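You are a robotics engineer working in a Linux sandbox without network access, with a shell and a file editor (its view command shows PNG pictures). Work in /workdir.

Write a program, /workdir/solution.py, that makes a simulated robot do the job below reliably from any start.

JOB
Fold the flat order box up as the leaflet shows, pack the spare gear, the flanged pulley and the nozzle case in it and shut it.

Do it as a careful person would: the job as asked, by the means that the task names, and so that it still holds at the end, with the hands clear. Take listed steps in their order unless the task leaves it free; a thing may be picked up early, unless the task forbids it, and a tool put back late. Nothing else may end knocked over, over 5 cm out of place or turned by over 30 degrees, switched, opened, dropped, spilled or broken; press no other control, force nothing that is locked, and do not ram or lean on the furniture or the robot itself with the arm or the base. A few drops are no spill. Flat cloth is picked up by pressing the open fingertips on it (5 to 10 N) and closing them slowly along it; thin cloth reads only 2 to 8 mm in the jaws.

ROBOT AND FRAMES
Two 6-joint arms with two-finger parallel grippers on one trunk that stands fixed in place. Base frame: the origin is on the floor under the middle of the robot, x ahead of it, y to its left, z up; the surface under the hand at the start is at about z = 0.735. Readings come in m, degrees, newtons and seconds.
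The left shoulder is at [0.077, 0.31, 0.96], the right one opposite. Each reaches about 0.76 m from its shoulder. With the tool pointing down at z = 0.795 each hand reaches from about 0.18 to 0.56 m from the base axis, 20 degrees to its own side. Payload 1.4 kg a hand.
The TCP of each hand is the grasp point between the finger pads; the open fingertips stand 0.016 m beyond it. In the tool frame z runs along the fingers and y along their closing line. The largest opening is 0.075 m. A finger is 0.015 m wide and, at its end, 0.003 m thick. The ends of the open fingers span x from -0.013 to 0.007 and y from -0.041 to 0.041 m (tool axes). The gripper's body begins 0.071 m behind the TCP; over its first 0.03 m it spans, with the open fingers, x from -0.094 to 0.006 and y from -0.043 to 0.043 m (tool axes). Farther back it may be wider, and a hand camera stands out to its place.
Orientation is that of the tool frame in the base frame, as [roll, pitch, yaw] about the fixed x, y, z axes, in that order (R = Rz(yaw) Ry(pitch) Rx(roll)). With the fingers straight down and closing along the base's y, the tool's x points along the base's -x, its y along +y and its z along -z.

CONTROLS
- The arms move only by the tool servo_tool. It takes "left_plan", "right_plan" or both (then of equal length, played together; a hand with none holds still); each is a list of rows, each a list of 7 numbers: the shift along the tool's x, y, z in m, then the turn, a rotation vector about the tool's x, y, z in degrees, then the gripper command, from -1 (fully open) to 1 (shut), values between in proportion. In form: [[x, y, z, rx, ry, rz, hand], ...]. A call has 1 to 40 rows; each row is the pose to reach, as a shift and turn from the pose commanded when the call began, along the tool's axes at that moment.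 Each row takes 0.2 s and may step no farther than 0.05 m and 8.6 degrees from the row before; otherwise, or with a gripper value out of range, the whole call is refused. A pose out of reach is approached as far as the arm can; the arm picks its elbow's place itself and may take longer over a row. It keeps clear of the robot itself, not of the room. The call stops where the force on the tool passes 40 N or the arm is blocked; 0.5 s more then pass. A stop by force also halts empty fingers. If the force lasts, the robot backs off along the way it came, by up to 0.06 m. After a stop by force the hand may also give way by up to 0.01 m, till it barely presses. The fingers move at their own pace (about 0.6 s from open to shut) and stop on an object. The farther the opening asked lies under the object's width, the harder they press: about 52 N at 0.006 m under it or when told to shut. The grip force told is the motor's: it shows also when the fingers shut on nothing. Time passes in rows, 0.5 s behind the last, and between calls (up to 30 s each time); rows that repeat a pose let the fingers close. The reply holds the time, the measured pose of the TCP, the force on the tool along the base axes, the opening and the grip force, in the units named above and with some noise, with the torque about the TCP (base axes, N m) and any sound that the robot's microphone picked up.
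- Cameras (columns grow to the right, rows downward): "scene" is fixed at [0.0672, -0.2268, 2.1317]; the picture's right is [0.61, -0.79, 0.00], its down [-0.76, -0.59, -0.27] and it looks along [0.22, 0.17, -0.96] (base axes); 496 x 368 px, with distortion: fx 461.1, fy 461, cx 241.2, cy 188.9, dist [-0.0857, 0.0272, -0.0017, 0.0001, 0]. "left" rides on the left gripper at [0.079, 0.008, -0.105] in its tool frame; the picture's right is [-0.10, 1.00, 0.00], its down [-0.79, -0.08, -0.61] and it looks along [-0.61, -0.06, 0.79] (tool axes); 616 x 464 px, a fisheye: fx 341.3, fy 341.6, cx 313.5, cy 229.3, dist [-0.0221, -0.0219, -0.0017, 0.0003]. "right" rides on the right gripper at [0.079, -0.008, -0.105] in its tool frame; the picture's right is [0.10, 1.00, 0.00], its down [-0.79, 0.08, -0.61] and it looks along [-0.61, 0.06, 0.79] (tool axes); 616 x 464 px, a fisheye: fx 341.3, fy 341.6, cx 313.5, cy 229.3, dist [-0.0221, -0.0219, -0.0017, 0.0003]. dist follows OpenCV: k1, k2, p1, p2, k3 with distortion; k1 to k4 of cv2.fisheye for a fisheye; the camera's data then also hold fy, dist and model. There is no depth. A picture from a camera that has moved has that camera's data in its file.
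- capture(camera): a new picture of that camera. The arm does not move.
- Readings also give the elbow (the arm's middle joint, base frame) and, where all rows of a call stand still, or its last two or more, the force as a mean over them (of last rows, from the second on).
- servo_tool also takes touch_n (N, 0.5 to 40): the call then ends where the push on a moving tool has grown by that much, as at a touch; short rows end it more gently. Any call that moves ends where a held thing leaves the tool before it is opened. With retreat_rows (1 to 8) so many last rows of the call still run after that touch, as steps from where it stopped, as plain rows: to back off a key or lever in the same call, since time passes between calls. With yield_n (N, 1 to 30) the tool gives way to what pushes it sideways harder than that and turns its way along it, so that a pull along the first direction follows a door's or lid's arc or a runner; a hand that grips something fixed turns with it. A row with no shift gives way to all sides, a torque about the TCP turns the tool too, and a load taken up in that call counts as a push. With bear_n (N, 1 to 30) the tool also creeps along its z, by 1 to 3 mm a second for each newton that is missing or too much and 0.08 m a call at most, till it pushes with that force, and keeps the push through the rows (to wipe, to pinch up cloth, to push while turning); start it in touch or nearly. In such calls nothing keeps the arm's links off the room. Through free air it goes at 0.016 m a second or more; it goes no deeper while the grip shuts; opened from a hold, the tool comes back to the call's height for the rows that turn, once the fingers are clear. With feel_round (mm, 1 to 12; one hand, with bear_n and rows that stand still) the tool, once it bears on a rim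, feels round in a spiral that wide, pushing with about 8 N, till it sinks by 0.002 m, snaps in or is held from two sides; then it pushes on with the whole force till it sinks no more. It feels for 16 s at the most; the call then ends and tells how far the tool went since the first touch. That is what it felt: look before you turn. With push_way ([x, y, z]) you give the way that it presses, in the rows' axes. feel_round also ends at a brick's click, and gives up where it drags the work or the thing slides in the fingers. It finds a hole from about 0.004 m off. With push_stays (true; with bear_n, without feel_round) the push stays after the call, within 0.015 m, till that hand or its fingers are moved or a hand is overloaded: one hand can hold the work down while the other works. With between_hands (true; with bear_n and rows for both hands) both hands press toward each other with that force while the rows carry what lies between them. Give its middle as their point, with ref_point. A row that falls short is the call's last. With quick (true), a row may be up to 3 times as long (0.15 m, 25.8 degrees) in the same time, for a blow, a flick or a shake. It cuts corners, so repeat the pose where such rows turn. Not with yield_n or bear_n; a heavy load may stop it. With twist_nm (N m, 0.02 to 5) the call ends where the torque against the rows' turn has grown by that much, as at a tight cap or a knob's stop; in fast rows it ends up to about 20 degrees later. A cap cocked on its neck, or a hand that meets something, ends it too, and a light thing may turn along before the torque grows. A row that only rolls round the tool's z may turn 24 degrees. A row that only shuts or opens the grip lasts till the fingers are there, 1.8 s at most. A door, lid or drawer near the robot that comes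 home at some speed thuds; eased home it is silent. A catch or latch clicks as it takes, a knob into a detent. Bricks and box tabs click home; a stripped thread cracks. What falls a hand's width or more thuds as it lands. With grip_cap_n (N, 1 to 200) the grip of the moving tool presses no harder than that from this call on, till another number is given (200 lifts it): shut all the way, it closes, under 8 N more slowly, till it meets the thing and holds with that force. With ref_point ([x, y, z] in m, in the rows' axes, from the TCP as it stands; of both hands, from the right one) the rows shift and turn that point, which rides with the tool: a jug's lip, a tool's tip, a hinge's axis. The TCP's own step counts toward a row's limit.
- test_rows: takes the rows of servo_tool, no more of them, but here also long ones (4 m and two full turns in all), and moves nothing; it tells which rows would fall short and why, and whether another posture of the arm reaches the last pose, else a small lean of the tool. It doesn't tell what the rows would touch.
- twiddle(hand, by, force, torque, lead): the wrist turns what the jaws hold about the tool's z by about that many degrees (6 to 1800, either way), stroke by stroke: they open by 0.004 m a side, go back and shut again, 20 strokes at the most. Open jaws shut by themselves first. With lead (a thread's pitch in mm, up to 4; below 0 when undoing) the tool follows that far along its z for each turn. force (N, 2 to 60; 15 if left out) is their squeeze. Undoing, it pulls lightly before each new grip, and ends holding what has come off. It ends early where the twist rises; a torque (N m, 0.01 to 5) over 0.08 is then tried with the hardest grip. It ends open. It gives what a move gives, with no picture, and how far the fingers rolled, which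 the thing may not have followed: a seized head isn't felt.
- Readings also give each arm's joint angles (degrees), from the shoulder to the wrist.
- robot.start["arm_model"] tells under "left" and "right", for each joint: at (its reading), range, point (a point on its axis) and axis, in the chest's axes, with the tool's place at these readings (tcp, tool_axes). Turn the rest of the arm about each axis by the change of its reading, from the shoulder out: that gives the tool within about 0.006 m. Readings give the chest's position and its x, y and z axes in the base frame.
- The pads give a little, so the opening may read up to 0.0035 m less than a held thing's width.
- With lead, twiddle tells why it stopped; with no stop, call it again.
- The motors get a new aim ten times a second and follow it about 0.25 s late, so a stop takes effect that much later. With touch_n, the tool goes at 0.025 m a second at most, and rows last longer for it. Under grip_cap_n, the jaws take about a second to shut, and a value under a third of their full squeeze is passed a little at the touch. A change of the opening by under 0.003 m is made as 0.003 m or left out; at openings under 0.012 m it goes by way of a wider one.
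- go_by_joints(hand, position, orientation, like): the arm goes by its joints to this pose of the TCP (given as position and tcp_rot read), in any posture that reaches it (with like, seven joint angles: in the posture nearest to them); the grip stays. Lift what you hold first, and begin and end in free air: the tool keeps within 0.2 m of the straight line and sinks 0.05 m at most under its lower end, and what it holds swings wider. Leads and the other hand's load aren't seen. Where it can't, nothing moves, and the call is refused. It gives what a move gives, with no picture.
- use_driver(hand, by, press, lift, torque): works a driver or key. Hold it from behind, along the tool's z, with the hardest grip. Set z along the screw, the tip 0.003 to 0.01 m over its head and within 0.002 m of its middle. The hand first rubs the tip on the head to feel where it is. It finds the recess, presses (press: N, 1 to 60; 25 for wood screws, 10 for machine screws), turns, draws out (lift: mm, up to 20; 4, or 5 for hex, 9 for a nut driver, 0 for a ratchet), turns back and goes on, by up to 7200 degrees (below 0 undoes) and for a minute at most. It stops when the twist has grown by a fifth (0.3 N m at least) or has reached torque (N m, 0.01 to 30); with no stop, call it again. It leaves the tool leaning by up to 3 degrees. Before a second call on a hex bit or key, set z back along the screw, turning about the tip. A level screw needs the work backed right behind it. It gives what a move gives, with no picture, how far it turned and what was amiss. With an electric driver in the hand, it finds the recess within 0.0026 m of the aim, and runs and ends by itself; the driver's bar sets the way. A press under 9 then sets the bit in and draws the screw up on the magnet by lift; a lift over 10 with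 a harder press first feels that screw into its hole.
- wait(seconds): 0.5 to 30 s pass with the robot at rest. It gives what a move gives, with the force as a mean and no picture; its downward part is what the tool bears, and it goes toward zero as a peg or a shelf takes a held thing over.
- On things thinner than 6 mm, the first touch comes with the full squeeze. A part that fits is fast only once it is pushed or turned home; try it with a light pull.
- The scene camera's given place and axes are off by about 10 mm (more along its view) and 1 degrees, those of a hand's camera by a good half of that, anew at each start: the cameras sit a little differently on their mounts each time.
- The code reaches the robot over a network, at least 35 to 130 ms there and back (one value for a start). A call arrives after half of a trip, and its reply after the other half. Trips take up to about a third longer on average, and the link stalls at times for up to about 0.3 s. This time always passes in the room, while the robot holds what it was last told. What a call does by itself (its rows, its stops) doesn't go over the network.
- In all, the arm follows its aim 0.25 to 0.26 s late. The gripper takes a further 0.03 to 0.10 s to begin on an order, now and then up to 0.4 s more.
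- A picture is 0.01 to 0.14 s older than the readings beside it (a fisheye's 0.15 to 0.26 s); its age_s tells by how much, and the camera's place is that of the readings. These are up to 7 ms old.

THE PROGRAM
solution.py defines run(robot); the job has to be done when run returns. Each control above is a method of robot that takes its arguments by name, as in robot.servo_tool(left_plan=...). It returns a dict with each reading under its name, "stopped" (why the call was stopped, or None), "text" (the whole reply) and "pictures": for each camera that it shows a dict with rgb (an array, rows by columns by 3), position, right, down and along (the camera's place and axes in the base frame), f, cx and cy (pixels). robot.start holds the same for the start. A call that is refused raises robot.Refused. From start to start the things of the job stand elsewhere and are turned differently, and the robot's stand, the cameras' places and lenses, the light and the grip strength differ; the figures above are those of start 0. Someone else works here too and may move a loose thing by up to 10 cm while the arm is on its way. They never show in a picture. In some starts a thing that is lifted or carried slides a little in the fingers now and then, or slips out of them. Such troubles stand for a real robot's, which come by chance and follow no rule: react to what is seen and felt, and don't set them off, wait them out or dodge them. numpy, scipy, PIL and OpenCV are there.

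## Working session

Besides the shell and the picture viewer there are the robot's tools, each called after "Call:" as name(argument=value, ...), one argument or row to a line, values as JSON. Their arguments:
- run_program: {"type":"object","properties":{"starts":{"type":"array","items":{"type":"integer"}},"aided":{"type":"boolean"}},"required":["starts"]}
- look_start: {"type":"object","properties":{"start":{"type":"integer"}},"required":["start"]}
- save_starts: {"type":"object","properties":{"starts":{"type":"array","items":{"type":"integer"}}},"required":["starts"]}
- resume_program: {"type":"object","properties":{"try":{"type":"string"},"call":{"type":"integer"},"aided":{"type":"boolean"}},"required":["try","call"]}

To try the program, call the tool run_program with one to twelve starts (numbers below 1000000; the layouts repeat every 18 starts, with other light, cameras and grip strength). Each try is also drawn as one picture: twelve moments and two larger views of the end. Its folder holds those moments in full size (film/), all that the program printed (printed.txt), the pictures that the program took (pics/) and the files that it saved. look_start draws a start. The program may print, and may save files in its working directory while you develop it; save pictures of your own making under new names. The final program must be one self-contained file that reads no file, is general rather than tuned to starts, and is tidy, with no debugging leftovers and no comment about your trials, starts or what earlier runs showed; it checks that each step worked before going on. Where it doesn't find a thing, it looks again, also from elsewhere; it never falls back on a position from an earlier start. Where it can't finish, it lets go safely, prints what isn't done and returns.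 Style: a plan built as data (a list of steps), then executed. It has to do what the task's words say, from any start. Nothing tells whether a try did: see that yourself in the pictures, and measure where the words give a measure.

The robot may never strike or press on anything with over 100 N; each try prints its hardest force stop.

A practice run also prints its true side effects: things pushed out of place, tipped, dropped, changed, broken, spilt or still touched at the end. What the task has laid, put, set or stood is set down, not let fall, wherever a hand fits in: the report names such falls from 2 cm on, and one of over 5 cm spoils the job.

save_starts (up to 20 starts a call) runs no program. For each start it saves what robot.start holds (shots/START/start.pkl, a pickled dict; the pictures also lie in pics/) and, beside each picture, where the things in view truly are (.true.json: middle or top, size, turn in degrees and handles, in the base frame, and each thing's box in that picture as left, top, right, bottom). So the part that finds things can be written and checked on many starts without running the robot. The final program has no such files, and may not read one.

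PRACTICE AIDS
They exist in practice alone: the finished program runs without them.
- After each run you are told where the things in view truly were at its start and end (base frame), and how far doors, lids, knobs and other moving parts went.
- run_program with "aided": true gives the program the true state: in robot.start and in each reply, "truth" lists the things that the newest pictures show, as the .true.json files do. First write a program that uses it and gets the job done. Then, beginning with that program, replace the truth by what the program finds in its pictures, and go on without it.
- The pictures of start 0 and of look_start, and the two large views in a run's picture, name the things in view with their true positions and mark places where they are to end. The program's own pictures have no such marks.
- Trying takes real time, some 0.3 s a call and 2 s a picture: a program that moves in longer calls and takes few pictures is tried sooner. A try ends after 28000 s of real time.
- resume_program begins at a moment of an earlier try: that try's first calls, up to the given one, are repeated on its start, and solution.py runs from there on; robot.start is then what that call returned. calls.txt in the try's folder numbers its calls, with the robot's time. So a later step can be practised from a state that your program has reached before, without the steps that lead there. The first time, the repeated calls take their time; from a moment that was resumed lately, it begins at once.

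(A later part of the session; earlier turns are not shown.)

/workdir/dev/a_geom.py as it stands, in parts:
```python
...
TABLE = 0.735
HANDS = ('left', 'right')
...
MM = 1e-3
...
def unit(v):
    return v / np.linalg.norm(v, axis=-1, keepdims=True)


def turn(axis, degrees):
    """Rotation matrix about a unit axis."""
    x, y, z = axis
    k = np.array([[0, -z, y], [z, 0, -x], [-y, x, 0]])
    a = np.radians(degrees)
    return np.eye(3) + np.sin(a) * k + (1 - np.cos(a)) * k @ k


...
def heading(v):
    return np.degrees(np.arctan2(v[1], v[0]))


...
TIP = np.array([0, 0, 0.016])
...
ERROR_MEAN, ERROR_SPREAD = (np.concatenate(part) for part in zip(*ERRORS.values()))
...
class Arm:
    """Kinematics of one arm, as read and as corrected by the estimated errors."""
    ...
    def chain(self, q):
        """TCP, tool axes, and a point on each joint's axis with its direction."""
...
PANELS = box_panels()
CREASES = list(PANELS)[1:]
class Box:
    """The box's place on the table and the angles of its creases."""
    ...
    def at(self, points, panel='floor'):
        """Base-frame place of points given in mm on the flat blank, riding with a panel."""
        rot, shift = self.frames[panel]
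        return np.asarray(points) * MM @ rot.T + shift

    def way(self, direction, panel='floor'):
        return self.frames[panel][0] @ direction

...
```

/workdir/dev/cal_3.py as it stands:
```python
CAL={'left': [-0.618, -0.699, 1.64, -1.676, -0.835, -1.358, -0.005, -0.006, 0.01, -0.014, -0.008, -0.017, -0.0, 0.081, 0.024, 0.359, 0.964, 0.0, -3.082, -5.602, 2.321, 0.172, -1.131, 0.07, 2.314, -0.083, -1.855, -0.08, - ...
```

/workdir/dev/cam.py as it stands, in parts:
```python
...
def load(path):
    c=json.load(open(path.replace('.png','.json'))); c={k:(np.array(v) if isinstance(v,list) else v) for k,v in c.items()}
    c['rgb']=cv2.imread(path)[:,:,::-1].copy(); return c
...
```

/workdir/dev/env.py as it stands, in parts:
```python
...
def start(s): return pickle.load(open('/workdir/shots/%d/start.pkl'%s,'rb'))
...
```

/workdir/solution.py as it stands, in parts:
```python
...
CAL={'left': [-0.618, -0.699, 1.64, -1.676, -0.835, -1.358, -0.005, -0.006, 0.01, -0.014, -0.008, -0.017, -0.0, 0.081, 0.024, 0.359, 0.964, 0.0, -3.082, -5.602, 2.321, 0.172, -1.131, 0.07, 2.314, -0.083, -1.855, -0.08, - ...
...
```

```bash
cd /workdir; ls start0/pics pics runs/025_start3 runs/025_start3/*/ runs/002_start3/pics; cat dev/dry.py dev/env.py dev/crop.py dev/mont.py; cat shots/3/pics/*scene.true.json | head -c 6000
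```

```text
pics:

runs/002_start3/pics:
000_left.json
000_left.png
000_right.json
000_right.png
000_scene.json
000_scene.png
002_right.json
002_right.png
004_right.json
004_right.png
006_right.json
006_right.png
009_right.json
009_right.png
011_right.json
011_right.png
013_right.json
013_right.png
016_right.json
016_right.png
018_scene.json
018_scene.png

runs/025_start3:
calls.txt
ck_t110.pkl
ck_t125.pkl
ck_t90.pkl
film
film.png
log.pkl
log.txt
pics
printed.txt
solution.py

runs/025_start3/film/:
00_37s.png
01_44s.png
02_56s.png
03_62s.png
04_72s.png
05_84s.png
06_91s.png
07_115s.png
08_122s.png
09_130s.png
10_137s.png
11_137s.png

runs/025_start3/pics/:
041_right.json
041_right.png
053_right.json
053_right.png
065_right.json
065_right.png
075_scene.json
075_scene.png

start0/pics:
000_left.json
000_left.png
000_right.json
000_right.png
000_scene.json
000_scene.png
import sys,pickle,json,os,numpy as np
os.makedirs('/tmp/dry',exist_ok=True); os.chdir('/tmp/dry')
N={}; exec(open('/workdir/solution.py').read(),N)
from scipy.spatial.transform import Rotation
S=int(sys.argv[1]) if len(sys.argv)>1 else 3
class Fake:
    class Refused(Exception): pass
    def __init__(s):
        s.start=pickle.load(open('/workdir/shots/%d/start.pkl'%S,'rb')); s.start['truth']=s.truth=json.load(open('/workdir/shots/%d/pics/000_right.true.json'%S))['things']
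        s.r=dict(s.start); s.r['text']=''; s.arm={h:N['Arm'](s.start,h) for h in N['HANDS']}; s.n=0; s.bad=0
        if N['RESUME']:
            st=pickle.loads(N['RESUME'])[0]; s.r.pop('truth'); s.start=s.r
            for h in st: p,R=st[h][0]['command']; s.r[h+'_position']=p; s.r[h+'_tcp_rot']=Rotation.from_matrix(R).as_euler('xyz',degrees=True); s.r[h+'_joint angles']=np.insert(st[h][0]['sent'],2,0)
    def servo_tool(s,**k):
        s.r=dict(s.r); s.n+=1
        for h in N['HANDS']:
            pl=k.get(h+'_plan')
            if not pl: continue
            p,R=N['read_pose'](s.r,h); q=np.array(s.r[h+'_joint angles'])[N['JOINTS']]
            for row in pl:
                row=np.array(row); p2=p+R@row[:3]; R2=R@N['from_vector'](row[3:6]); q,m=s.arm[h].solve(p2,R2,q)
                if m>1e-3 or (q<s.arm[h].low).any() or (q>s.arm[h].high).any(): s.bad+=1; s.bad<4 and print('command out of reach',h,p2*1e3,q)
            s.r[h+'_position']=p2; s.r[h+'_tcp_rot']=Rotation.from_matrix(R2).as_euler('xyz',degrees=True); s.r[h+'_joint angles']=np.insert(q,2,0); s.r[h+'_gripper_width']=(1-row[6])/2*0.075
        return s.r
    def capture(s,camera): return dict(s.r,pictures=s.start['pictures'])
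    def wait(s,seconds): return s.r
def drag(G,R,target,**k): G.T['flat order box']['centre'][:2]=target[:2]; G.T['flat order box']['yaw']=target[2] if len(target)>2 else 180
N['drag']=drag
r=Fake(); N['run'](r); print('dry run: calls',r.n)
print(''.join(l for l in open('log.txt') if 'TROUBLE' in l),end='')
import pickle,glob
for f in ('a_geom.py','b_ctrl.py','c_dev.py','cal_3.py'): exec(open('/workdir/dev/'+f).read())
def start(s): return pickle.load(open('/workdir/shots/%d/start.pkl'%s,'rb'))
def rlog(n): return pickle.load(open(glob.glob('/workdir/runs/%03d_*'%n)[0]+'/log.pkl','rb'))
import sys,cv2,glob,numpy as np
# crop.py run cols i:j x0 y0 x1 y1 scale   (upright coordinates)
a=sys.argv; run=glob.glob('/workdir/runs/%03d_*'%int(a[1]))[0]; cols=int(a[2])
f=[x for x in sorted(glob.glob(run+'/pics/*.png')) if '/000_' not in x]
if ':' in a[3]: i,j=a[3].split(':'); f=f[int(i or 0):int(j) if j else None]
else: f=[f[int(k)] for k in a[3].split(',')]
x0,y0,x1,y1=map(int,a[4:8]) if len(a)>4 else (0,0,616,464); s=float(a[8]) if len(a)>8 else 0.75; ims=[]
for n in f:
    im=cv2.imread(n)
    im=im[::-1,::-1] if 'scene' not in n else cv2.resize(im,(616,464))
    im=cv2.resize(im[y0:y1,x0:x1],None,fx=s,fy=s,interpolation=cv2.INTER_CUBIC if s>1 else cv2.INTER_AREA); im=np.clip(im*(135/im.mean())**0.7,0,255).astype(np.uint8)
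    cv2.putText(im,n.split('/')[-1][:-4],(5,im.shape[0]-6),0,0.5,(0,255,255),1); ims.append(im)
while len(ims)%cols: ims.append(ims[0]*0)
cv2.imwrite('/workdir/m0.png',np.vstack([np.hstack(ims[i:i+cols]) for i in range(0,len(ims),cols)]))
import sys,cv2,glob,numpy as np
# usage: mont.py run [cols] [filter...]   montage of the program's pictures
run=glob.glob('/workdir/runs/%03d_*'%int(sys.argv[1]))[0]; cols=int(sys.argv[2]) if len(sys.argv)>2 else 3
f=[x for x in sorted(glob.glob(run+'/pics/*.png')) if '/000_' not in x]
if len(sys.argv)>3:
    a=sys.argv[3]
    if ':' in a: i,j=a.split(':'); f=f[int(i or 0):int(j) if j else None]
    else: f=[x for x in f if any(k in x.split('/')[-1] for k in sys.argv[3:])]
ims=[]
for n in f:
    im=cv2.imread(n)
    if 'scene' not in n: im=im[::-1,::-1]
    im=cv2.resize(im,(616,464)).copy(); cv2.putText(im,n.split('/')[-1][:-4],(5,455),0,0.7,(0,255,255),2); ims.append(im)
while len(ims)%cols: ims.append(ims[0]*0)
m=np.vstack([np.hstack(ims[i:i+cols]) for i in range(0,len(ims),cols)])
s=min(1,1850/m.shape[1],1400/m.shape[0]); cv2.imwrite('/workdir/m0.png',cv2.resize(m,None,fx=s,fy=s,interpolation=cv2.INTER_AREA))
{"time_s": 0.0, "things": [{"name": "flat order box", "centre": [0.489, -0.182, 0.736], "size": [0.183, 0.153, 0.003], "yaw": 177.0, "tilt": 0, "foot_top_z": [0.735, 0.738], "box": [203, 193, 296, 252]}, {"name": "spare gear", "centre": [0.403, 0.12, 0.754], "size": [0.043, 0.043, 0.016], "yaw": -78.0, "tilt": 0, "foot_top_z": [0.746, 0.762], "box": [167, 158, 183, 170]}, {"name": "flat order box inside", "top": [0.489, -0.184, 0.738], "size": [0.156, 0.116], "yaw": 177.0}, {"name": "flanged pulley", "centre": [0.484, 0.138, 0.754], "size": [0.044, 0.044, 0.017], "yaw": -78.0, "tilt": 0, "foot_top_z": [0.746, 0.763], "box": [190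, 148, 205, 160]}, {"name": "nozzle case", "centre": [0.565, 0.156, 0.754], "size": [0.06, 0.038, 0.017], "yaw": -74.0, "tilt": 0, "foot_top_z": [0.746, 0.763], "box": [209, 137, 230, 153]}, {"name": "flat order box right side", "centre": [0.373, -0.176, 0.736], "moves": "turns", "axis": [0.05, 1.0, 0.0], "pivot": [0.397, -0.177, 0.736], "now": 0.0, "shut_open": [90.0, 0.0], "box": [186, 212, 227, 258]}, {"name": "flat order box right front ear", "centre": [0.379, -0.074, 0.736], "handles": [[0.385, -0.051, 0.736]], "moves": "turns", "axis": [1.0, -0.05, 0.0], "pivot": [0.377, -0.103, 0.736], "now": -0.0, "shut_open": [90.0, 0.0], "box": [183, 199, 203, 217]}, {"name": "flat order box right back ear", "centre": [0.368, -0.276, 0.736], "handles": [[0.371, -0.297, 0.736]], "moves": "turns", "axis": [-1.0, 0.05, 0.0], "pivot": [0.369, -0.249, 0.736], "now": 0.0, "shut_open": [90.0, 0.0], "box": [208, 251, 234, 273]}, {"name": "flat order box front wall", "centre": [0.494, -0.082, 0.736], "moves": "turns", "axis": [1.0, -0.05, 0.0], "pivot": [0.493, -0.106, 0.736], "now": -0.0, "shut_open": [90.0, 0.0], "box": [197, 184, 267, 211]}, {"name": "flat order box wall top", "centre": [0.496, -0.054, 0.736], "moves": "turns", "axis": [1.0, -0.05, 0.0], "pivot": [0.496, -0.058, 0.736], "now": -0.0, "shut_open": [90.0, 0.0], "box": [198, 183, 258, 200]}, {"name": "flat order box inner wall", "centre": [0.497, -0.028, 0.736], "handles": [[0.498, -0.012, 0.736]], "moves": "turns", "axis": [1.0, -0.05, 0.0], "pivot": [0.496, -0.051, 0.736], "now": 0.0, "shut_open": [90.0, 0.0], "box": [194, 174, 258, 199]}, {"name": "flat order box back wall", "centre": [0.483, -0.283, 0.736], "moves": "turns", "axis": [-1.0, 0.05, 0.0], "pivot": [0.485, -0.259, 0.736], "now": -0.0, "shut_open": [90.0,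 0.0], "box": [227, 228, 307, 267]}, {"name": "flat order box right lid wing", "centre": [0.373, -0.376, 0.736], "handles": [[0.358, -0.386, 0.736]], "moves": "turns", "axis": [0.05, 1.0, 0.0], "pivot": [0.391, -0.374, 0.736], "now": 0.0, "shut_open": [90.0, 0.0], "box": [229, 268, 265, 316]}, {"name": "flat order box lid", "centre": [0.478, -0.378, 0.736], "moves": "turns", "axis": [-1.0, 0.05, 0.0], "pivot": [0.482, -0.307, 0.736], "now": 0.0, "shut_open": [90.0, 0.0], "box": [237, 242, 342, 318]}, {"name": "flat order box left side", "centre": [0.604, -0.189, 0.736], "moves": "turns", "axis": [-0.05, -1.0, 0.0], "pivot": [0.58, -0.187, 0.736], "now": 0.0, "shut_open": [90.0, 0.0], "box": [268, 189, 313, 228]}, {"name": "flat order box left front ear", "centre": [0.61, -0.087, 0.736], "handles": [[0.601, -0.063, 0.736]], "moves": "turns", "axis": [1.0, -0.05, 0.0], "pivot": [0.609, -0.116, 0.736], "now": -0.0, "shut_open": [90.0, 0.0], "box": [259, 179, 283, 193]}]}
```

View /workdir/start0/pics/000_scene.png

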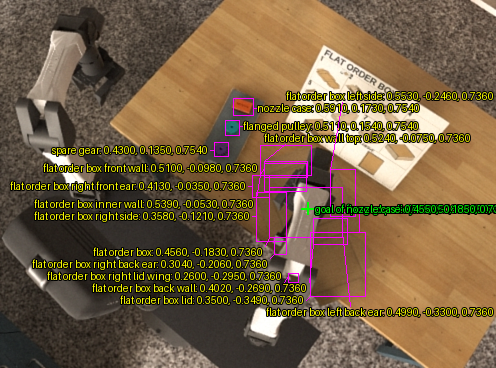

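View /workdir/runs/025_start3/film/11_137s.png

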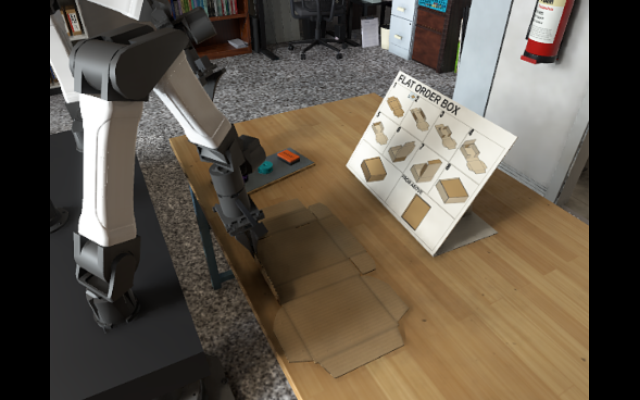

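```bash
cd /workdir; cat runs/025_start3/log.txt | cut -c1-150; cat runs/025_start3/printed.txt | head -40; python3 dev/mont.py 2 3; python3 - <<'P'
import json,glob
seen={}
for f in glob.glob('/workdir/shots/*/pics/*.true.json'):
    for t in json.load(open(f))['things']:
        seen.setdefault(t['name'],(f,t))
for k,(f,t) in seen.items(): print(k, {a:b for a,b in t.items() if a in('shut_open','handles','moves')})
P
```

```text
pinch r 115,0,23 e 5,2,-4 F -1.3,0.1,-2.7 w3 rs=40 @500,-192,736 178 t0
turn90 r 97,-2,31 e 15,4,-7 F 1.2,0.3,-6.0 w3 rs=85 @491,-190,737 179 t0
turn90 r 98,-1,31 e 15,3,-6 F 2.2,0.3,-8.2 w3 rs=85 @491,-190,736 179 t0
rot [-0.3  3.1  0.2]
snap right rs=85
wait rs=40 @486,-190,736 180 t0
MARK t90 call 32
pinch r 109,1,30 e 10,4,-7 F -1.4,0.3,-3.8 w2 rs=58 @502,-185,738 180 t1
turn110 r 85,2,31 e 21,3,-8 F 2.9,0.1,-6.9 w2 rs=104 @452,-185,736 180 t0
turn110 r 85,1,31 e 13,2,-8 F 4.7,0.3,-10.9 w2 rs=106 @444,-187,736 180 t0
rot [-0.1  2.5 -0.8]
snap right rs=107 @443,-187,736 180 t0
wait rs=54 @443,-188,737 180 t0
MARK t110 call 41
pinch r 100,1,28 e 7,1,-2 F -0.4,0.1,-4.0 w3 rs=72 @452,-186,737 180 t0
turn125 r 78,1,23 e 10,1,-3 F 2.3,0.1,-4.3 w3 rs=122 @420,-188,737 180 t0
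turn125 r 77,0,23 e 3,0,-2 F 2.9,0.2,-5.3 w3 rs=124 @411,-190,736 180 t0
rot [-0.1  0.4  0. ]
snap right rs=124
wait rs=64 @417,-192,736 179 t0
MARK t125 call 51
pinch r 94,0,28 e 4,0,-1 F -0.4,0.5,-4.3 w3 rs=83 @421,-192,736 179 t0
TROUBLE the right hand cannot reach [ 0.3 -0.2  0.8] [ 21.  68.  71.  89.  72. -71.]
snap scene rs=83
flat order box {}
spare gear {}
flat order box inside {}
flanged pulley {}
nozzle case {}
flat order box right side {'moves': 'turns', 'shut_open': [90.0, 0.0]}
flat order box right front ear {'handles': [[0.385, -0.051, 0.736]], 'moves': 'turns', 'shut_open': [90.0, 0.0]}
flat order box right back ear {'handles': [[0.371, -0.297, 0.736]], 'moves': 'turns', 'shut_open': [90.0, 0.0]}
flat order box front wall {'moves': 'turns', 'shut_open': [90.0, 0.0]}
flat order box wall top {'moves': 'turns', 'shut_open': [90.0, 0.0]}
flat order box inner wall {'handles': [[0.498, -0.012, 0.736]], 'moves': 'turns', 'shut_open': [90.0, 0.0]}
flat order box back wall {'moves': 'turns', 'shut_open': [90.0, 0.0]}
flat order box right lid wing {'handles': [[0.358, -0.386, 0.736]], 'moves': 'turns', 'shut_open': [90.0, 0.0]}
flat order box lid {'moves': 'turns', 'shut_open': [90.0, 0.0]}
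flat order box left side {'moves': 'turns', 'shut_open': [90.0, 0.0]}
flat order box left front ear {'handles': [[0.601, -0.063, 0.736]], 'moves': 'turns', 'shut_open': [90.0, 0.0]}
order board {}
flat order box left back ear {'handles': [[0.496, -0.332, 0.736]], 'moves': 'turns', 'shut_open': [90.0, 0.0]}
flat order box lid flap {'handles': [[0.32, -0.429, 0.736]], 'moves': 'turns', 'shut_open': [90.0, 0.0]}
```

View /workdir/m0.png

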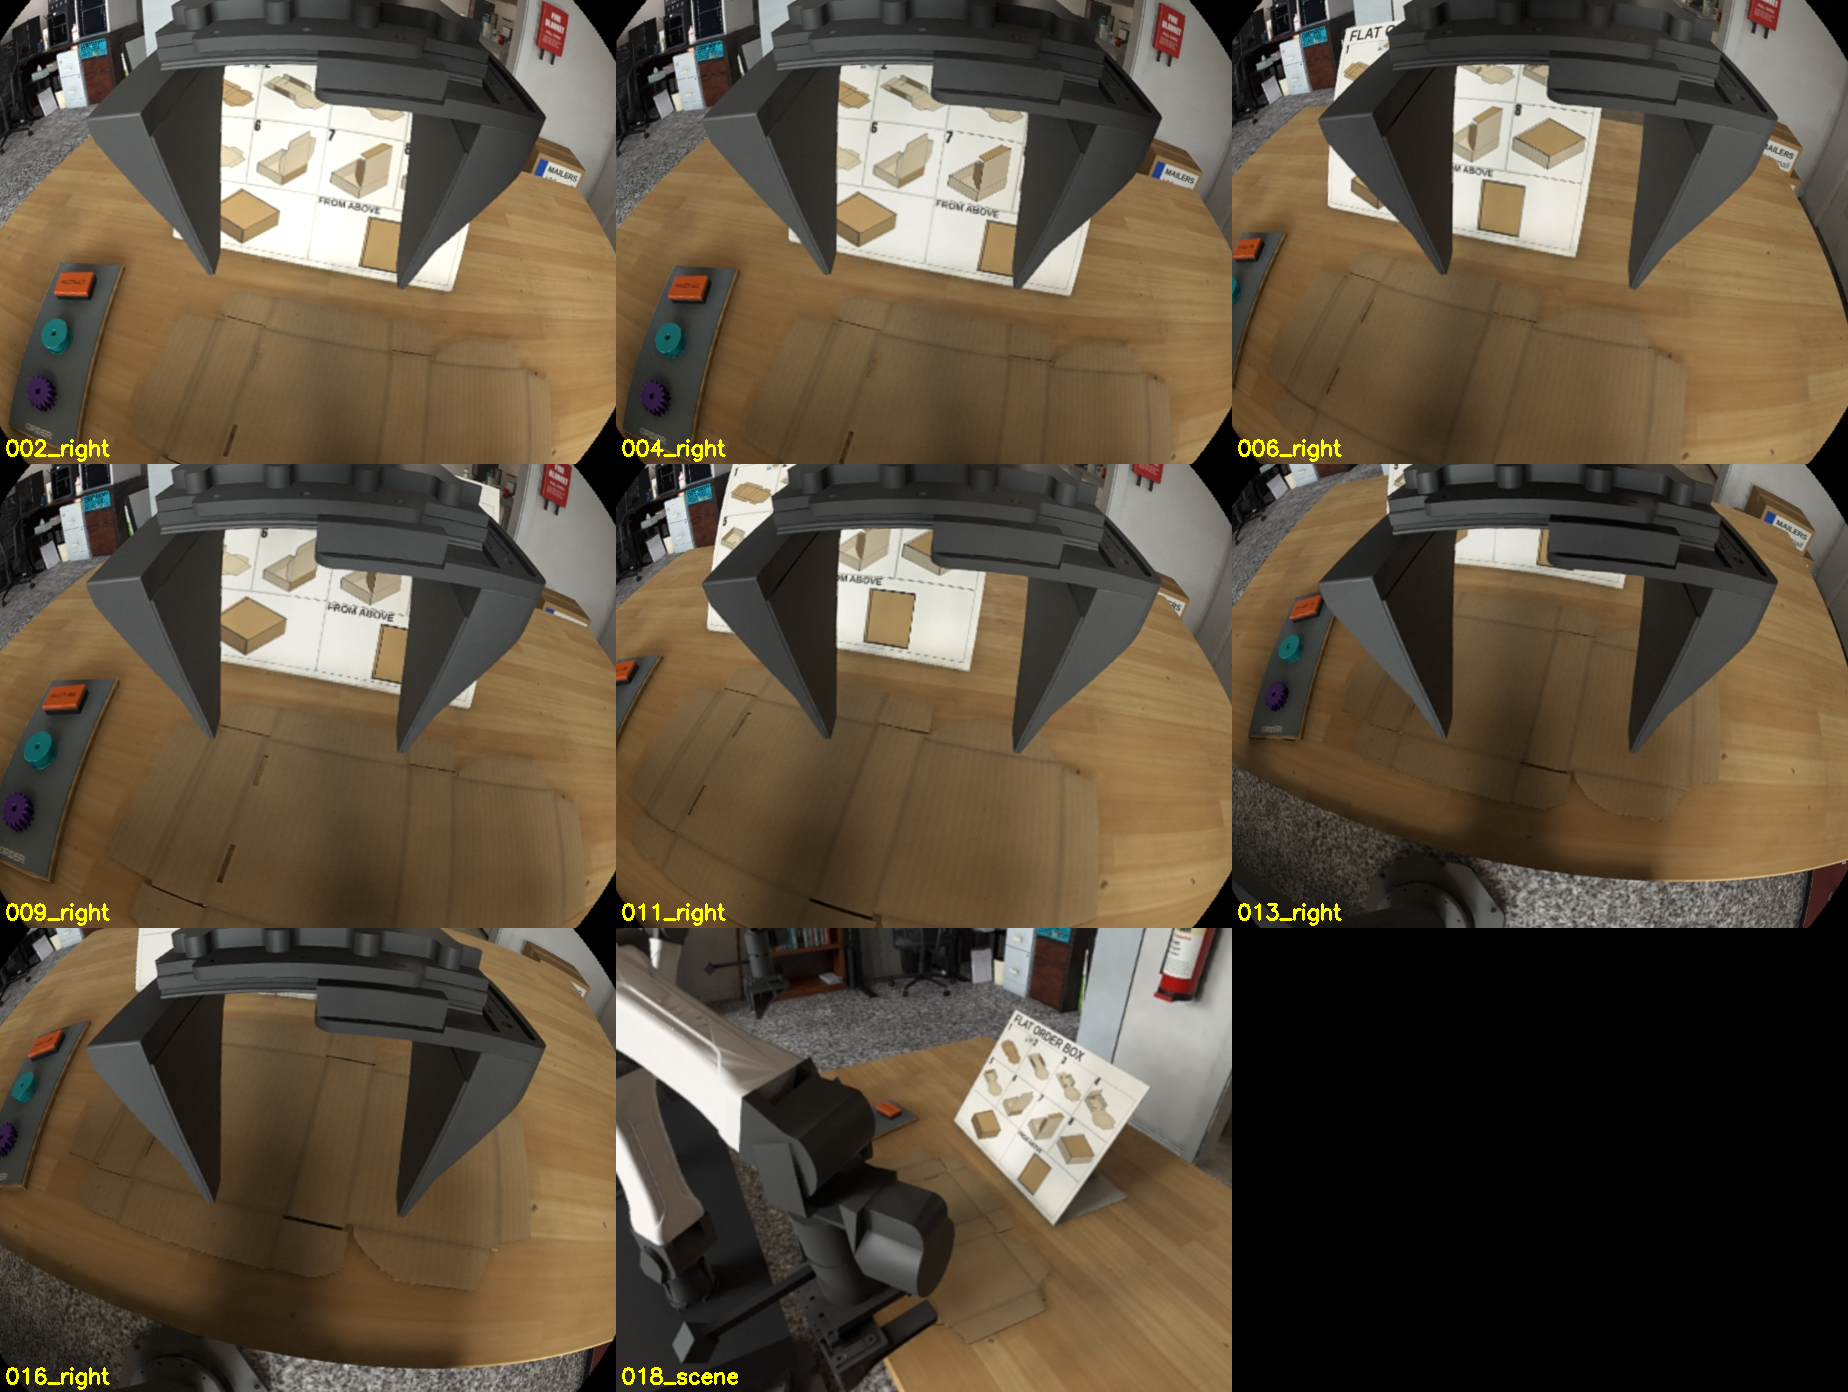

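```bash
cd /workdir; python3 - <<'P'
exec(open('dev/env.py').read())
import json
np.set_printoptions(precision=3)
s=start(3); A=Arm(s,'right'); print(A.low,A.high,A.home)
tcp,rot,pts,ax=A.chain(A.home)
print('pts world',pts); print('tool frame',(pts-tcp)@rot); print('axes tool',ax@rot)
for k in range(18):
    T={}
    for f in glob.glob('shots/%d/pics/*.true.json'%k):
        for t in json.load(open(f))['things']: T[t['name']]=t
    b=T['flat order box']; o=T.get('order board',{})
    print(k,b['centre'][:2],b['yaw']%360,'board',o.get('centre'),o.get('size'),o.get('yaw'),[T[n]['centre'][:2] for n in('spare gear','nozzle case') if n in T])
P
```

```text
[-148.  -88.    2.  -88.    2. -118.] [173. 118. 175.  88. 178. 118.] [29.83 13.42 91.39 74.8  89.71 29.88]
pts world [[ 0.06  -0.3    0.919]
 [ 0.077 -0.29   0.96 ]
 [ 0.13  -0.26   1.217]
 [ 0.349 -0.134  1.212]
 [ 0.384 -0.114  1.139]
 [ 0.35  -0.134  1.103]]
tool frame [[ 0.246 -0.168  0.05 ]
 [ 0.229 -0.158  0.01 ]
 [ 0.175 -0.125 -0.247]
 [-0.044  0.    -0.24 ]
 [-0.078  0.02  -0.166]
 [-0.044 -0.    -0.131]]
axes tool [[-0.003  0.008 -1.   ]
 [ 0.498  0.867  0.005]
 [ 0.498  0.867  0.005]
 [ 0.498  0.867  0.005]
 [ 0.867 -0.498  0.   ]
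 [-0.     0.     1.   ]]
0 [0.456, -0.183] 148.0 board None None None [[0.43, 0.135], [0.591, 0.173]]
1 [0.484, -0.169] 158.0 board None None None [[0.429, 0.148], [0.595, 0.142]]
2 [0.485, -0.198] 186.0 board [0.484, 0.12, 0.74] [0.124, 0.28, 0.011] -101.0 [[0.408, 0.135], [0.571, 0.104]]
3 [0.489, -0.182] 177.0 board None None None [[0.403, 0.12], [0.565, 0.156]]
4 [0.455, -0.156] 155.0 board None None None [[0.437, 0.139], [0.602, 0.127]]
5 [0.478, -0.17] 182.0 board [0.468, 0.133, 0.74] [0.124, 0.28, 0.011] -73.0 [[0.393, 0.111], [0.552, 0.158]]
6 [0.477, -0.163] 147.0 board None None None [[0.418, 0.145], [0.583, 0.165]]
7 [0.505, -0.191] 164.0 board [0.515, 0.145, 0.74] [0.124, 0.28, 0.011] -96.0 [[0.437, 0.154], [0.602, 0.135]]
8 [0.46, -0.178] 184.0 board [0.481, 0.14, 0.74] [0.124, 0.28, 0.011] -80.0 [[0.404, 0.126], [0.567, 0.156]]
9 [0.451, -0.17] 173.0 board None None None [[0.403, 0.182], [0.56, 0.128]]
10 [0.48, -0.173] 167.0 board [0.487, 0.174, 0.74] [0.124, 0.28, 0.011] -86.0 [[0.41, 0.168], [0.575, 0.18]]
11 [0.47, -0.181] 169.0 board None None None [[0.398, 0.122], [0.56, 0.158]]
12 [0.458, -0.189] 210.0 board None None None [[0.406, 0.13], [0.572, 0.135]]
13 [0.487, -0.176] 186.0 board None None None [[0.397, 0.159], [0.559, 0.125]]
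14 [0.471, -0.171] 150.0 board None None None [[0.445, 0.203], [0.599, 0.14]]
15 [0.471, -0.177] 166.0 board [0.476, 0.159, 0.74] [0.124, 0.28, 0.011] -119.0 [[0.408, 0.197], [0.553, 0.116]]
16 [0.483, -0.194] 169.0 board None None None [[0.419, 0.177], [0.584, 0.159]]
17 [0.455, -0.176] 153.0 board None None None [[0.396, 0.193], [0.555, 0.145]]
```

```bash
cd /workdir; python3 - <<'P'
import cv2,glob,numpy as np
f=sorted(glob.glob('runs/021_start3/film/*.png'))+sorted(glob.glob('runs/025_start3/film/*.png'))
ims=[cv2.resize(cv2.imread(f[i])[40:360,50:400],None,fx=1.6,fy=1.6,interpolation=cv2.INTER_CUBIC) for i in (4,8,13,15,17,19)]
ims=[np.clip(255*(i/255.)**0.65,0,255).astype(np.uint8) for i in ims]
cv2.imwrite('m0.png',np.vstack([np.hstack(ims[:3]),np.hstack(ims[3:])]))
P
```

```text
(no output)
```

View /workdir/m0.png

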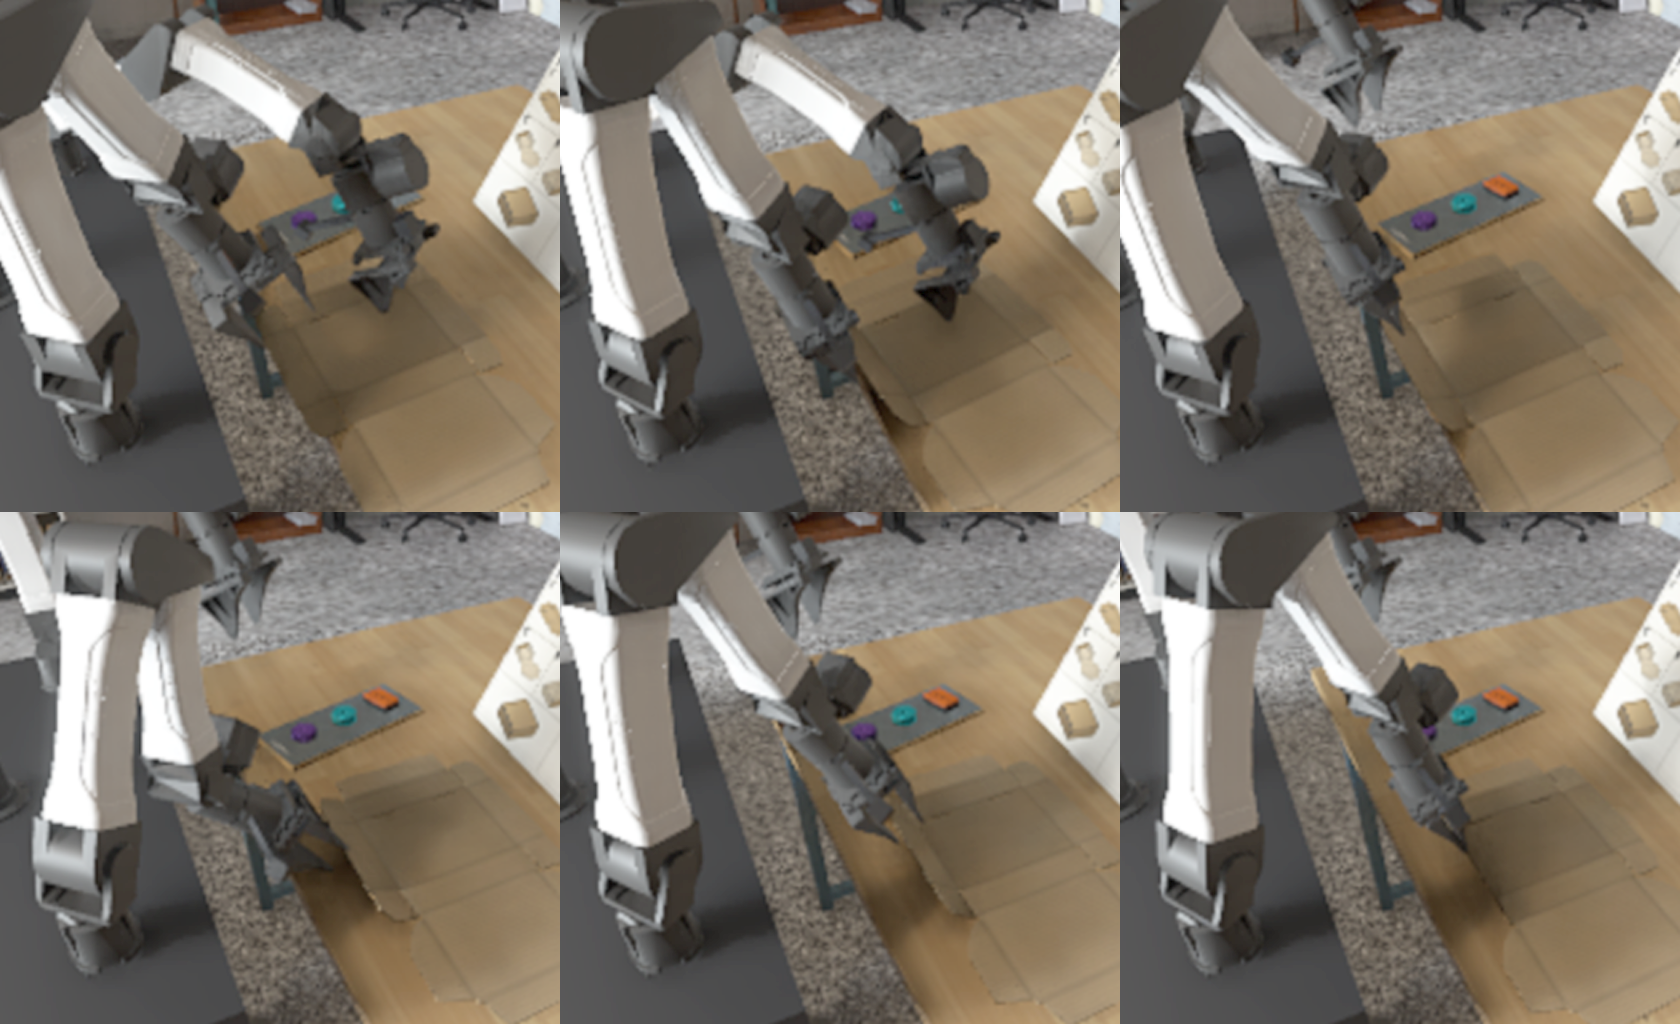

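```bash
cd /workdir; for f in p5 p6; do echo "## $f"; cat dev/$f.py; done; grep -l "rock" runs/*/log.txt; cat dev/plot.py
```

```text
## p5
def prog(G,L,R):
    b=G.box; G.tag='R'; y=10; a=19
    def pose(phi,w,F,xa=91.5-a):
        rot=attitude(b.yaw-180,-phi,90); e=rot[:,1]*np.sign(rot[:,1]@b.way(X))
        return dict(tip=b.at([xa,y,3])+e*w/2,rot=rot,force=[0,0,-F],moment=np.cross(-e*w/2,[0,0,-F]))
    for N,top in ((6,12),(10,25)):
        b=G.box; G.tag='down'
        k=pose(-3,0.074,0)
        G.move(R,Way(k['tip']+Z*0.05,k['rot'],0.074),Way(k['tip']+Z*0.008,pace=0.008),settle=2)
        G.move(R,Way(**k,pace=0.003),Way(force=[0,0,-4]))
        G.move(R,Way(**pose(-3,0.074,14)))
        G.tag='shut'
        G.move(R,Way(width=0),Way(**pose(-3,0.067,14),rows=8),grip_cap_n=N)
        G.snap('right')
        for phi in [0,3,6,9,12,16,20,25]:
            if phi>top: break
            G.tag='phi%d'%phi; w=(a*np.cos(np.radians(phi))+np.sqrt(48**2-(a*np.sin(np.radians(phi)))**2))*MM
            G.move(R,Way(**pose(phi,w,14),spin=1.5))
            if R.gap<0.05: break
        G.snap('right'); G.tag='rel'
        G.move(R,Way(width=0.075,rows=3),Way(force=[0,0,0]),Way(R.tip+Z*0.005+b.way(X)*0.004))
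        G.move(R,Way(R.tip+Z*0.06+b.way(X)*0.02)); G.wait(2); G.snap('right')
## p6
def prog(G,L,R):
    drag(G,R,[0.395,-0.17])
    b=G.box; G.tag='_R'; y=0
    rot=attitude(b.yaw-180,26,-90); s=np.sign(rot[:,1]@b.way(X)); w=0.075
    off=-s*rot[:,1]*w/2
    G.move(R,Way(b.at([150,y,60])+off,rot,w))
    G.tag='_L'; p=b.at([-50,-35,7]); rl=attitude(bearing(L,p),26)
    G.move(L,Way([0.42,0.1,0.92],rl),Way(p+Z*0.04,rl,0.06),Way(p+Z*0.008,pace=0.008))
    G.move(L,Way(p,pace=0.003),Way(force=[0,0,-10]))
    G.tag='R'; b=G.box
    def at(a,gap=0):
        bb=b.bent({'right side':a})
        return (bb.at([139.4,y,0],'right side')+rot[:,2]*0.028 if a<=60 else bb.at([120,y,0],'right side'))+off+b.way(X)*gap
    G.move(R,Way(at(0,0.004)-rot[:,2]*0.04,pace=0.01),Way(at(0,0.004),pace=0.01))
    now=0
    for top in (30,60,90,120,145):
        for a in list(range(now+15,top,15))+[top]:
            G.tag='up%d'%a; bb=b.bent({'right side':a})
            G.move(R,Way(at(a),force=bb.way([-1.5*(a<40),0,2.5],'right side'),pace=0.004))
        G.tag='rel'; back=max(0,top-75)
        G.move(R,Way(force=[0,0,0]),*[Way(at(a,0.004),pace=0.006) for a in range(top,back-1,-15)]); G.wait(2); now=back
        if top in (60,120): G.snap('right')
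    G.wait(10); G.snap('right'); G.snap('scene')
import numpy as np,cv2
COL=[(0,0,220),(220,0,0),(0,160,0),(0,140,220),(160,0,160),(120,120,0),(0,0,0),(120,120,120)]
def panel(series,w=260,h=170,title='',line=False):
    im=np.full((h,w,3),255,np.uint8); X=np.concatenate([np.ravel(s[0]) for s in series]); Y=np.concatenate([np.ravel(s[1]) for s in series])
    x0,x1,y0,y1=X.min(),X.max()+1e-9,Y.min(),Y.max()+1e-9
    f=lambda x,y:(int(8+(x-x0)/(x1-x0)*(w-16)),int(h-14-(y-y0)/(y1-y0)*(h-28)))
    if y0<0<y1: cv2.line(im,f(x0,0),f(x1,0),(200,200,200))
    if x0<0<x1: cv2.line(im,f(0,y0),f(0,y1),(200,200,200))
    for k,(x,y) in enumerate(series):
        P=[f(a,b) for a,b in zip(x,y)]
        for p in P: cv2.circle(im,p,2,COL[k%8],-1)
        if line: cv2.polylines(im,[np.array(P)],False,COL[k%8])
    cv2.putText(im,'%s y %.2f..%.2f'%(title,y0,y1),(4,11),0,0.4,(0,0,0)); cv2.putText(im,'x %.2f..%.2f'%(x0,x1),(4,h-3),0,0.4,(0,0,0)); cv2.rectangle(im,(0,0),(w-1,h-1),(0,0,0))
    return im
def grid(ims,cols,f='/workdir/m0.png'):
    ims=list(ims)
    while len(ims)%cols: ims.append(ims[0]*0)
    cv2.imwrite(f,np.vstack([np.hstack(ims[i:i+cols]) for i in range(0,len(ims),cols)]))
```

```bash
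cd /workdir; cat > dev/tools.py <<'E'
# offline design helpers
exec(open('/workdir/dev/env.py').read())
from scipy.spatial import ConvexHull
S3=start(3); ARMS={h:Arm(S3,h) for h in HANDS}
for h in HANDS: ARMS[h].errors=np.array(CAL[h])*0+ERROR_MEAN
def parts(w):
    out={}
    for s in (1,-1):
        out['f%+d'%s]=np.array([(x,s*(w*500+y),-t) for t,x0,x1,th in ((0,-7,5,2.5),(28,-28,7,7),(63,-54,9,20),(79,-60,10,23)) for x in (x0,x1) for y in (0,th)])*MM
    out['body']=np.array([(x,y,-t) for x in (-94,10) for y in (-45,45) for t in (80,120)])*MM
    out['cam']=np.array([(x,y,-t) for x,t in ((10,125),(10,145),(66,108),(96,130),(84,150)) for y in (-24,24)])*MM
    out['wrist']=np.array([(-44+34*np.cos(a),34*np.sin(a),-t) for a in np.arange(8)*np.pi/4 for t in (120,215)])*MM
    return out
_H={}
def hulls(w):
    k=round(w,3)
    if k not in _H: _H[k]={n:(p,ConvexHull(p)) for n,p in parts(k).items()}
    return _H[k]
def panel_pts(name,step=5):
    o=np.array(PANELS[name][3],float); P=[]
    for a,b in zip(o,np.roll(o,-1,0)): P+=list(a+(b-a)*np.linspace(0,1,int(np.linalg.norm(b-a)/2.5)+2)[:,None])
    P+=[(x,y) for x in np.arange(o[:,0].min(),o[:,0].max(),step) for y in np.arange(o[:,1].min(),o[:,1].max(),step) if cv2.pointPolygonTest(o.astype(np.float32),(x,y),False)>0]
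    P=np.array(P); return np.r_[np.c_[P,np.zeros(len(P))],np.c_[P,np.full(len(P),3.)]]
PP={n:panel_pts(n) for n in PANELS}
def clear(b,tip,rot,w,lim=12):
    """mm clearances under lim: {(part,panel):d}"""
    out={}
    for n,(p,h) in hulls(w).items():
        W=p@rot.T+tip; m=W[:,0]>0.27
        if m.any() and (W[m,2].min()-TABLE)/MM<lim: out[n,'table']=(W[m,2].min()-TABLE)/MM
    if b is not None:
      for name in PANELS:
        L=(b.at(PP[name],name)-tip)@rot
        for n,(p,h) in hulls(w).items():
            m=((L>p.min(0)-lim*MM)&(L<p.max(0)+lim*MM)).all(1)
            if m.any():
                d=(L[m]@h.equations[:,:3].T+h.equations[:,3]).max(1).min()/MM
                if d<lim: out[n,name]=d
    return out
def low(tip,rot,w):
    P=parts(w); W=np.concatenate([P['body'],P['cam'],P['wrist'],P['f+1'][8:],P['f-1'][8:]])@rot.T+tip; m=W[:,0]>0.27
    return (W[m,2].min()-TABLE)/MM if m.any() else 99
def ik(h,tip,rot,q=None):
    A=ARMS[h]; W=tip+rot@[-0.044,0,-0.182]-A.points[0]; az=heading(W); Rz=turn(Z,-az); z=Rz@rot[:,2]
    pitch=np.degrees(np.arctan2(z[0],-z[2])); q5=90+np.degrees(np.arcsin(z[1]))*SG5
    r=np.hypot(*W[:2]); p4=np.array([r-0.074*np.sin(np.radians(pitch))-0.02,W[2]-0.041+0.074*np.cos(np.radians(pitch))]); d=np.linalg.norm(p4)
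    if d>L1+L2-0.003 or d<0.08: return None
    a1=np.degrees(np.arctan2(p4[1],p4[0])+np.arccos((L1**2+d*d-L2**2)/(2*L1*d))); el=180-np.degrees(np.arccos((L1**2+L2**2-d*d)/(2*L1*L2)))
    q=np.array([az+O[0],-a1+O[1],el+O[2],(a1-el)-pitch+O[3],q5,0.]); R=A.chain(q)[1].T@rot; q[5]=np.degrees(np.arctan2(R[1,0],R[0,0])); return q
_A=ARMS['right']; _p=_A.points; L1=np.linalg.norm(_p[2]-_p[1]); L2=np.linalg.norm(_p[3]-_p[2]); O=np.zeros(4); SG5=1
_t=_A.tcp+_A.rot@TIP; O=(_A.home-ik('right',_t,_A.rot))[:4]
_q=_A.home+[0,0,0,0,20,0]; _c=_A.chain(_q); SG5=1 if abs(ik('right',_c[0]+_c[1]@TIP,_c[1])[4]-_q[4])<2 else -1
def margin(h,tip,rot):
    q=ik(h,tip,rot)
    if q is None: return -99
    A=ARMS[h]; m=min((q-A.low).min(),(A.high-q).min(),q[2]-30)
    W=tip+rot@[-0.044,0,-0.182]
    return min(m,(W[0]-0.2)/MM/3) if W[2]<0.95 else m
def spheres(h,q,w):
    tcp,rot,p,ax=ARMS[h].chain(q); tip=tcp+rot@TIP; W=tip+rot@[-0.044,0,-0.182]; S=[]
    for a,b,r,n in ((p[1],p[2],.04,6),(p[2],p[3],.04,7),(p[3],W,.038,3),(W,W+(p[4]-W)*1.4,.036,3),(W,tip+rot@[-.044,0,-.11],.036,3)):
        S+=[np.r_[a+(b-a)*t,r] for t in np.linspace(0,1,n)]
    T=[(x,y,-100,24) for x in(-74,-42,-10) for y in(-26,0,26)]+[(78,0,-128,26),(40,0,-130,20)]+[(x,s*(w*500+y),z,r) for s in(1,-1) for x,y,z,r in((-1,1,-5,7),(-8,3,-25,14),(-12,8,-55,18),(-36,8,-62,18))]
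    return np.array(S+[np.r_[tip+rot@(np.array(t[:3])*MM),t[3]*MM] for t in T])
def apart(ql,wl,qr,wr):
    a,b=spheres('left',ql,wl),spheres('right',qr,wr); return (np.linalg.norm(a[:,None,:3]-b[None,:,:3],axis=2)-a[:,None,3]-b[None,:,3]).min()/MM
def mkbox(x,y,yaw,**a): return Box(np.r_[x,y,yaw,[a.get(n.replace(' ','_'),0) for n in CREASES]])
def draw(b,tools,view=(200,30),size=420,span=0.42,centre=None):
    az,el=view; al=np.array([np.cos(np.radians(az))*np.cos(np.radians(el)),np.sin(np.radians(az))*np.cos(np.radians(el)),-np.sin(np.radians(el))]); rt=unit(np.cross(al,Z)); dn=np.cross(al,rt)
    c=b.origin+Z*0.05 if centre is None else centre; zb=np.full((size,size),9.); im=np.full((size,size,3),255,np.uint8); yy,xx=np.mgrid[:size,:size]
    def poly(P,col):
        uv=np.c_[(P-c)@rt,(P-c)@dn]*size/span+size/2; d=(P-c)@al; m=np.zeros((size,size),np.uint8); cv2.fillPoly(m,[np.round(uv).astype(np.int32)],1)
        k=np.linalg.lstsq(np.c_[uv,np.ones(len(uv))],d,rcond=None)[0]; z=np.clip(k[0]*xx+k[1]*yy+k[2],d.min(),d.max()); m=(m>0)&(z<zb); zb[m]=z[m]
        n=unit(np.cross(P[1]-P[0],P[2]-P[0])+1e-12); im[m]=np.array(col)*(0.55+0.45*abs(n@unit(np.array([.3,.5,.8]))))
    poly(np.array([[.285,-.7,TABLE-.001],[.9,-.7,TABLE-.001],[.9,.5,TABLE-.001],[.285,.5,TABLE-.001]]),(235,240,245))
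    for i,(n,p) in enumerate(PANELS.items()): poly(b.at(np.c_[p[3],np.full(len(p[3]),1.5)],n),(70+25*(i%3),150+15*(i%2),205))
    for (tip,rot,w),col in zip(tools,((200,120,120),(120,200,120),(150,150,150))):
        for n,(p,h) in hulls(w).items():
            for s in h.simplices: poly(p[s]@rot.T+tip,col)
    return im
E
python3 - <<'P'
exec(open('/workdir/dev/tools.py').read())
rng=np.random.default_rng(0)
for k in range(4):
    h=HANDS[k%2]; q=ARMS[h].home+rng.uniform(-25,25,6); c=ARMS[h].chain(q); print(q,ik(h,c[0]+c[1]@TIP,c[1])-q)
def flap(b,p,s):
    par,(px,py),(dx,dy),o=PANELS[p]; h=np.array([dy,-dx,0.]); H=np.array([px,py,1.5])+s*h
    return b.at(H,par),b.way(np.array([dx,dy,0.]),par),b.way(Z,par),b.way(h,par)
def pinch(b,p,s,a,r,lean,flip):
    H,d,n,h=flap(b,p,s); R=turn(h,a); d,n=R@d,R@n; z=turn(n,lean)@-d; y=n*flip
    return H+d*r*MM,np.array([np.cross(y,z),y,z]).T
def rock(b,p,s,phi,lean,flip):
    H,d,n,h=flap(b,p,s); R=turn(h,phi); e,u=R@d,R@n; z=turn(e,lean)@-u; y=e*flip
    return H-d*.022+e*.035,np.array([np.cross(y,z),y,z]).T
for c in ((430,-170),(400,-170),(460,-170)):
  for yaw in (100,115,130,145,160,180,200,220):
    b=mkbox(*c,yaw); row=[]
    for p in ('right side','left side'):
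        for f,angs,leans,ar in ((lambda s,a,l,f:rock(b,p,s,a,l,f),(0,25),(-10,0,10),0),(lambda s,a,l,f:pinch(b,p,s,a,25,l,f),(28,60,90,120,155),(-30,-15,0,15,30),1)):
            best=max((min(margin('right',*f(s,a,l,fl)) for a in angs),s,l,fl) for s in(-45,0,45) for l in leans for fl in(1,-1)); row.append('%4d(s%3d l%3d f%2d)'%best)
    print(c,yaw,*row)
P
```

```text
[-26.3  13.   58.8  49.  106.3 -12.3] [ 52.5  -0.   -0.    0.  -32.6  -5.6]
[ 35.2  24.9  93.6  96.6 105.5   5. ] [-0. -0.  0.  0.  0. -0.]
[-15.2   1.2  93.2  57.  108.8 -30.8] [ 30.5   0.   -0.    0.  -37.6  26.3]
[19.8  9.6 67.8 56.  98.2 37.2] [-0.  0. -0.  0. -0. -0.]
(430, -170) 100   59(s-45 l-10 f 1)   13(s-45 l 30 f-1)   59(s  0 l 10 f-1)   23(s 45 l-15 f 1)
(430, -170) 115   60(s  0 l-10 f 1)   22(s 45 l 30 f-1)   59(s 45 l 10 f-1)   23(s  0 l-30 f 1)
(430, -170) 130   54(s  0 l-10 f 1)   16(s 45 l 30 f-1)   57(s 45 l 10 f-1)  -19(s 45 l-30 f-1)
(430, -170) 145   46(s  0 l-10 f 1)    0(s 45 l 30 f-1)   51(s 45 l 10 f-1)  -99(s 45 l 30 f 1)
(430, -170) 160   40(s-45 l-10 f 1)  -14(s  0 l 30 f-1)   44(s 45 l 10 f-1)  -99(s 45 l 30 f 1)
(430, -170) 180   31(s-45 l-10 f 1)  -31(s-45 l 30 f 1)   35(s 45 l 10 f-1)  -99(s 45 l 30 f 1)
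(430, -170) 200   28(s-45 l 10 f 1)  -99(s 45 l 30 f 1)   28(s-45 l  0 f 1)  -99(s 45 l 30 f 1)
(430, -170) 220   31(s 45 l 10 f-1)  -35(s 45 l-30 f-1)   36(s-45 l-10 f 1)  -99(s 45 l 30 f 1)
(400, -170) 100   59(s  0 l-10 f 1)   11(s  0 l 30 f-1)   62(s  0 l 10 f-1)   24(s 45 l-15 f 1)
(400, -170) 115   57(s 45 l-10 f 1)   22(s 45 l 30 f-1)   61(s  0 l 10 f-1)   24(s  0 l-30 f 1)
(400, -170) 130   53(s 45 l-10 f 1)   17(s 45 l 15 f-1)   56(s  0 l 10 f-1)   -7(s 45 l-30 f 1)
(400, -170) 145   47(s 45 l-10 f 1)   -6(s 45 l 15 f-1)   52(s 45 l 10 f-1)  -28(s 45 l-30 f-1)
(400, -170) 160   40(s 45 l-10 f 1)  -19(s 45 l 30 f-1)   50(s 45 l 10 f-1)  -99(s 45 l 30 f 1)
(400, -170) 180   31(s 45 l-10 f 1)  -33(s-45 l  0 f-1)   41(s  0 l 10 f-1)  -99(s 45 l 30 f 1)
(400, -170) 200   31(s 45 l-10 f-1)  -21(s 45 l 30 f 1)   36(s  0 l 10 f 1)  -99(s 45 l 30 f 1)
(400, -170) 220   35(s  0 l 10 f-1)  -31(s 45 l-30 f-1)   40(s  0 l-10 f 1)  -99(s 45 l 30 f 1)
(460, -170) 100   58(s-45 l-10 f 1)   15(s-45 l 30 f-1)   62(s 45 l 10 f-1)   23(s 45 l-15 f 1)
(460, -170) 115   61(s-45 l-10 f 1)   22(s 45 l 30 f-1)   58(s 45 l 10 f-1)   18(s 45 l-30 f 1)
(460, -170) 130   53(s-45 l-10 f 1)   19(s 45 l 30 f-1)   52(s 45 l 10 f-1)  -17(s 45 l-30 f-1)
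(460, -170) 145   44(s-45 l-10 f 1)    2(s  0 l 30 f-1)   45(s 45 l 10 f-1)  -99(s 45 l 30 f 1)
(460, -170) 160   35(s-45 l-10 f 1)  -19(s 45 l 30 f 1)   34(s 45 l 10 f-1)  -99(s 45 l 30 f 1)
(460, -170) 180   26(s-45 l-10 f 1)  -99(s 45 l 30 f 1)   23(s 45 l 10 f 1)  -99(s 45 l 30 f 1)
(460, -170) 200   23(s-45 l 10 f 1)  -99(s 45 l 30 f 1)    6(s 45 l-10 f-1)  -99(s 45 l 30 f 1)
(460, -170) 220   27(s 45 l 10 f-1)  -32(s 45 l-30 f-1)   23(s-45 l-10 f-1)  -99(s 45 l 30 f 1)
```

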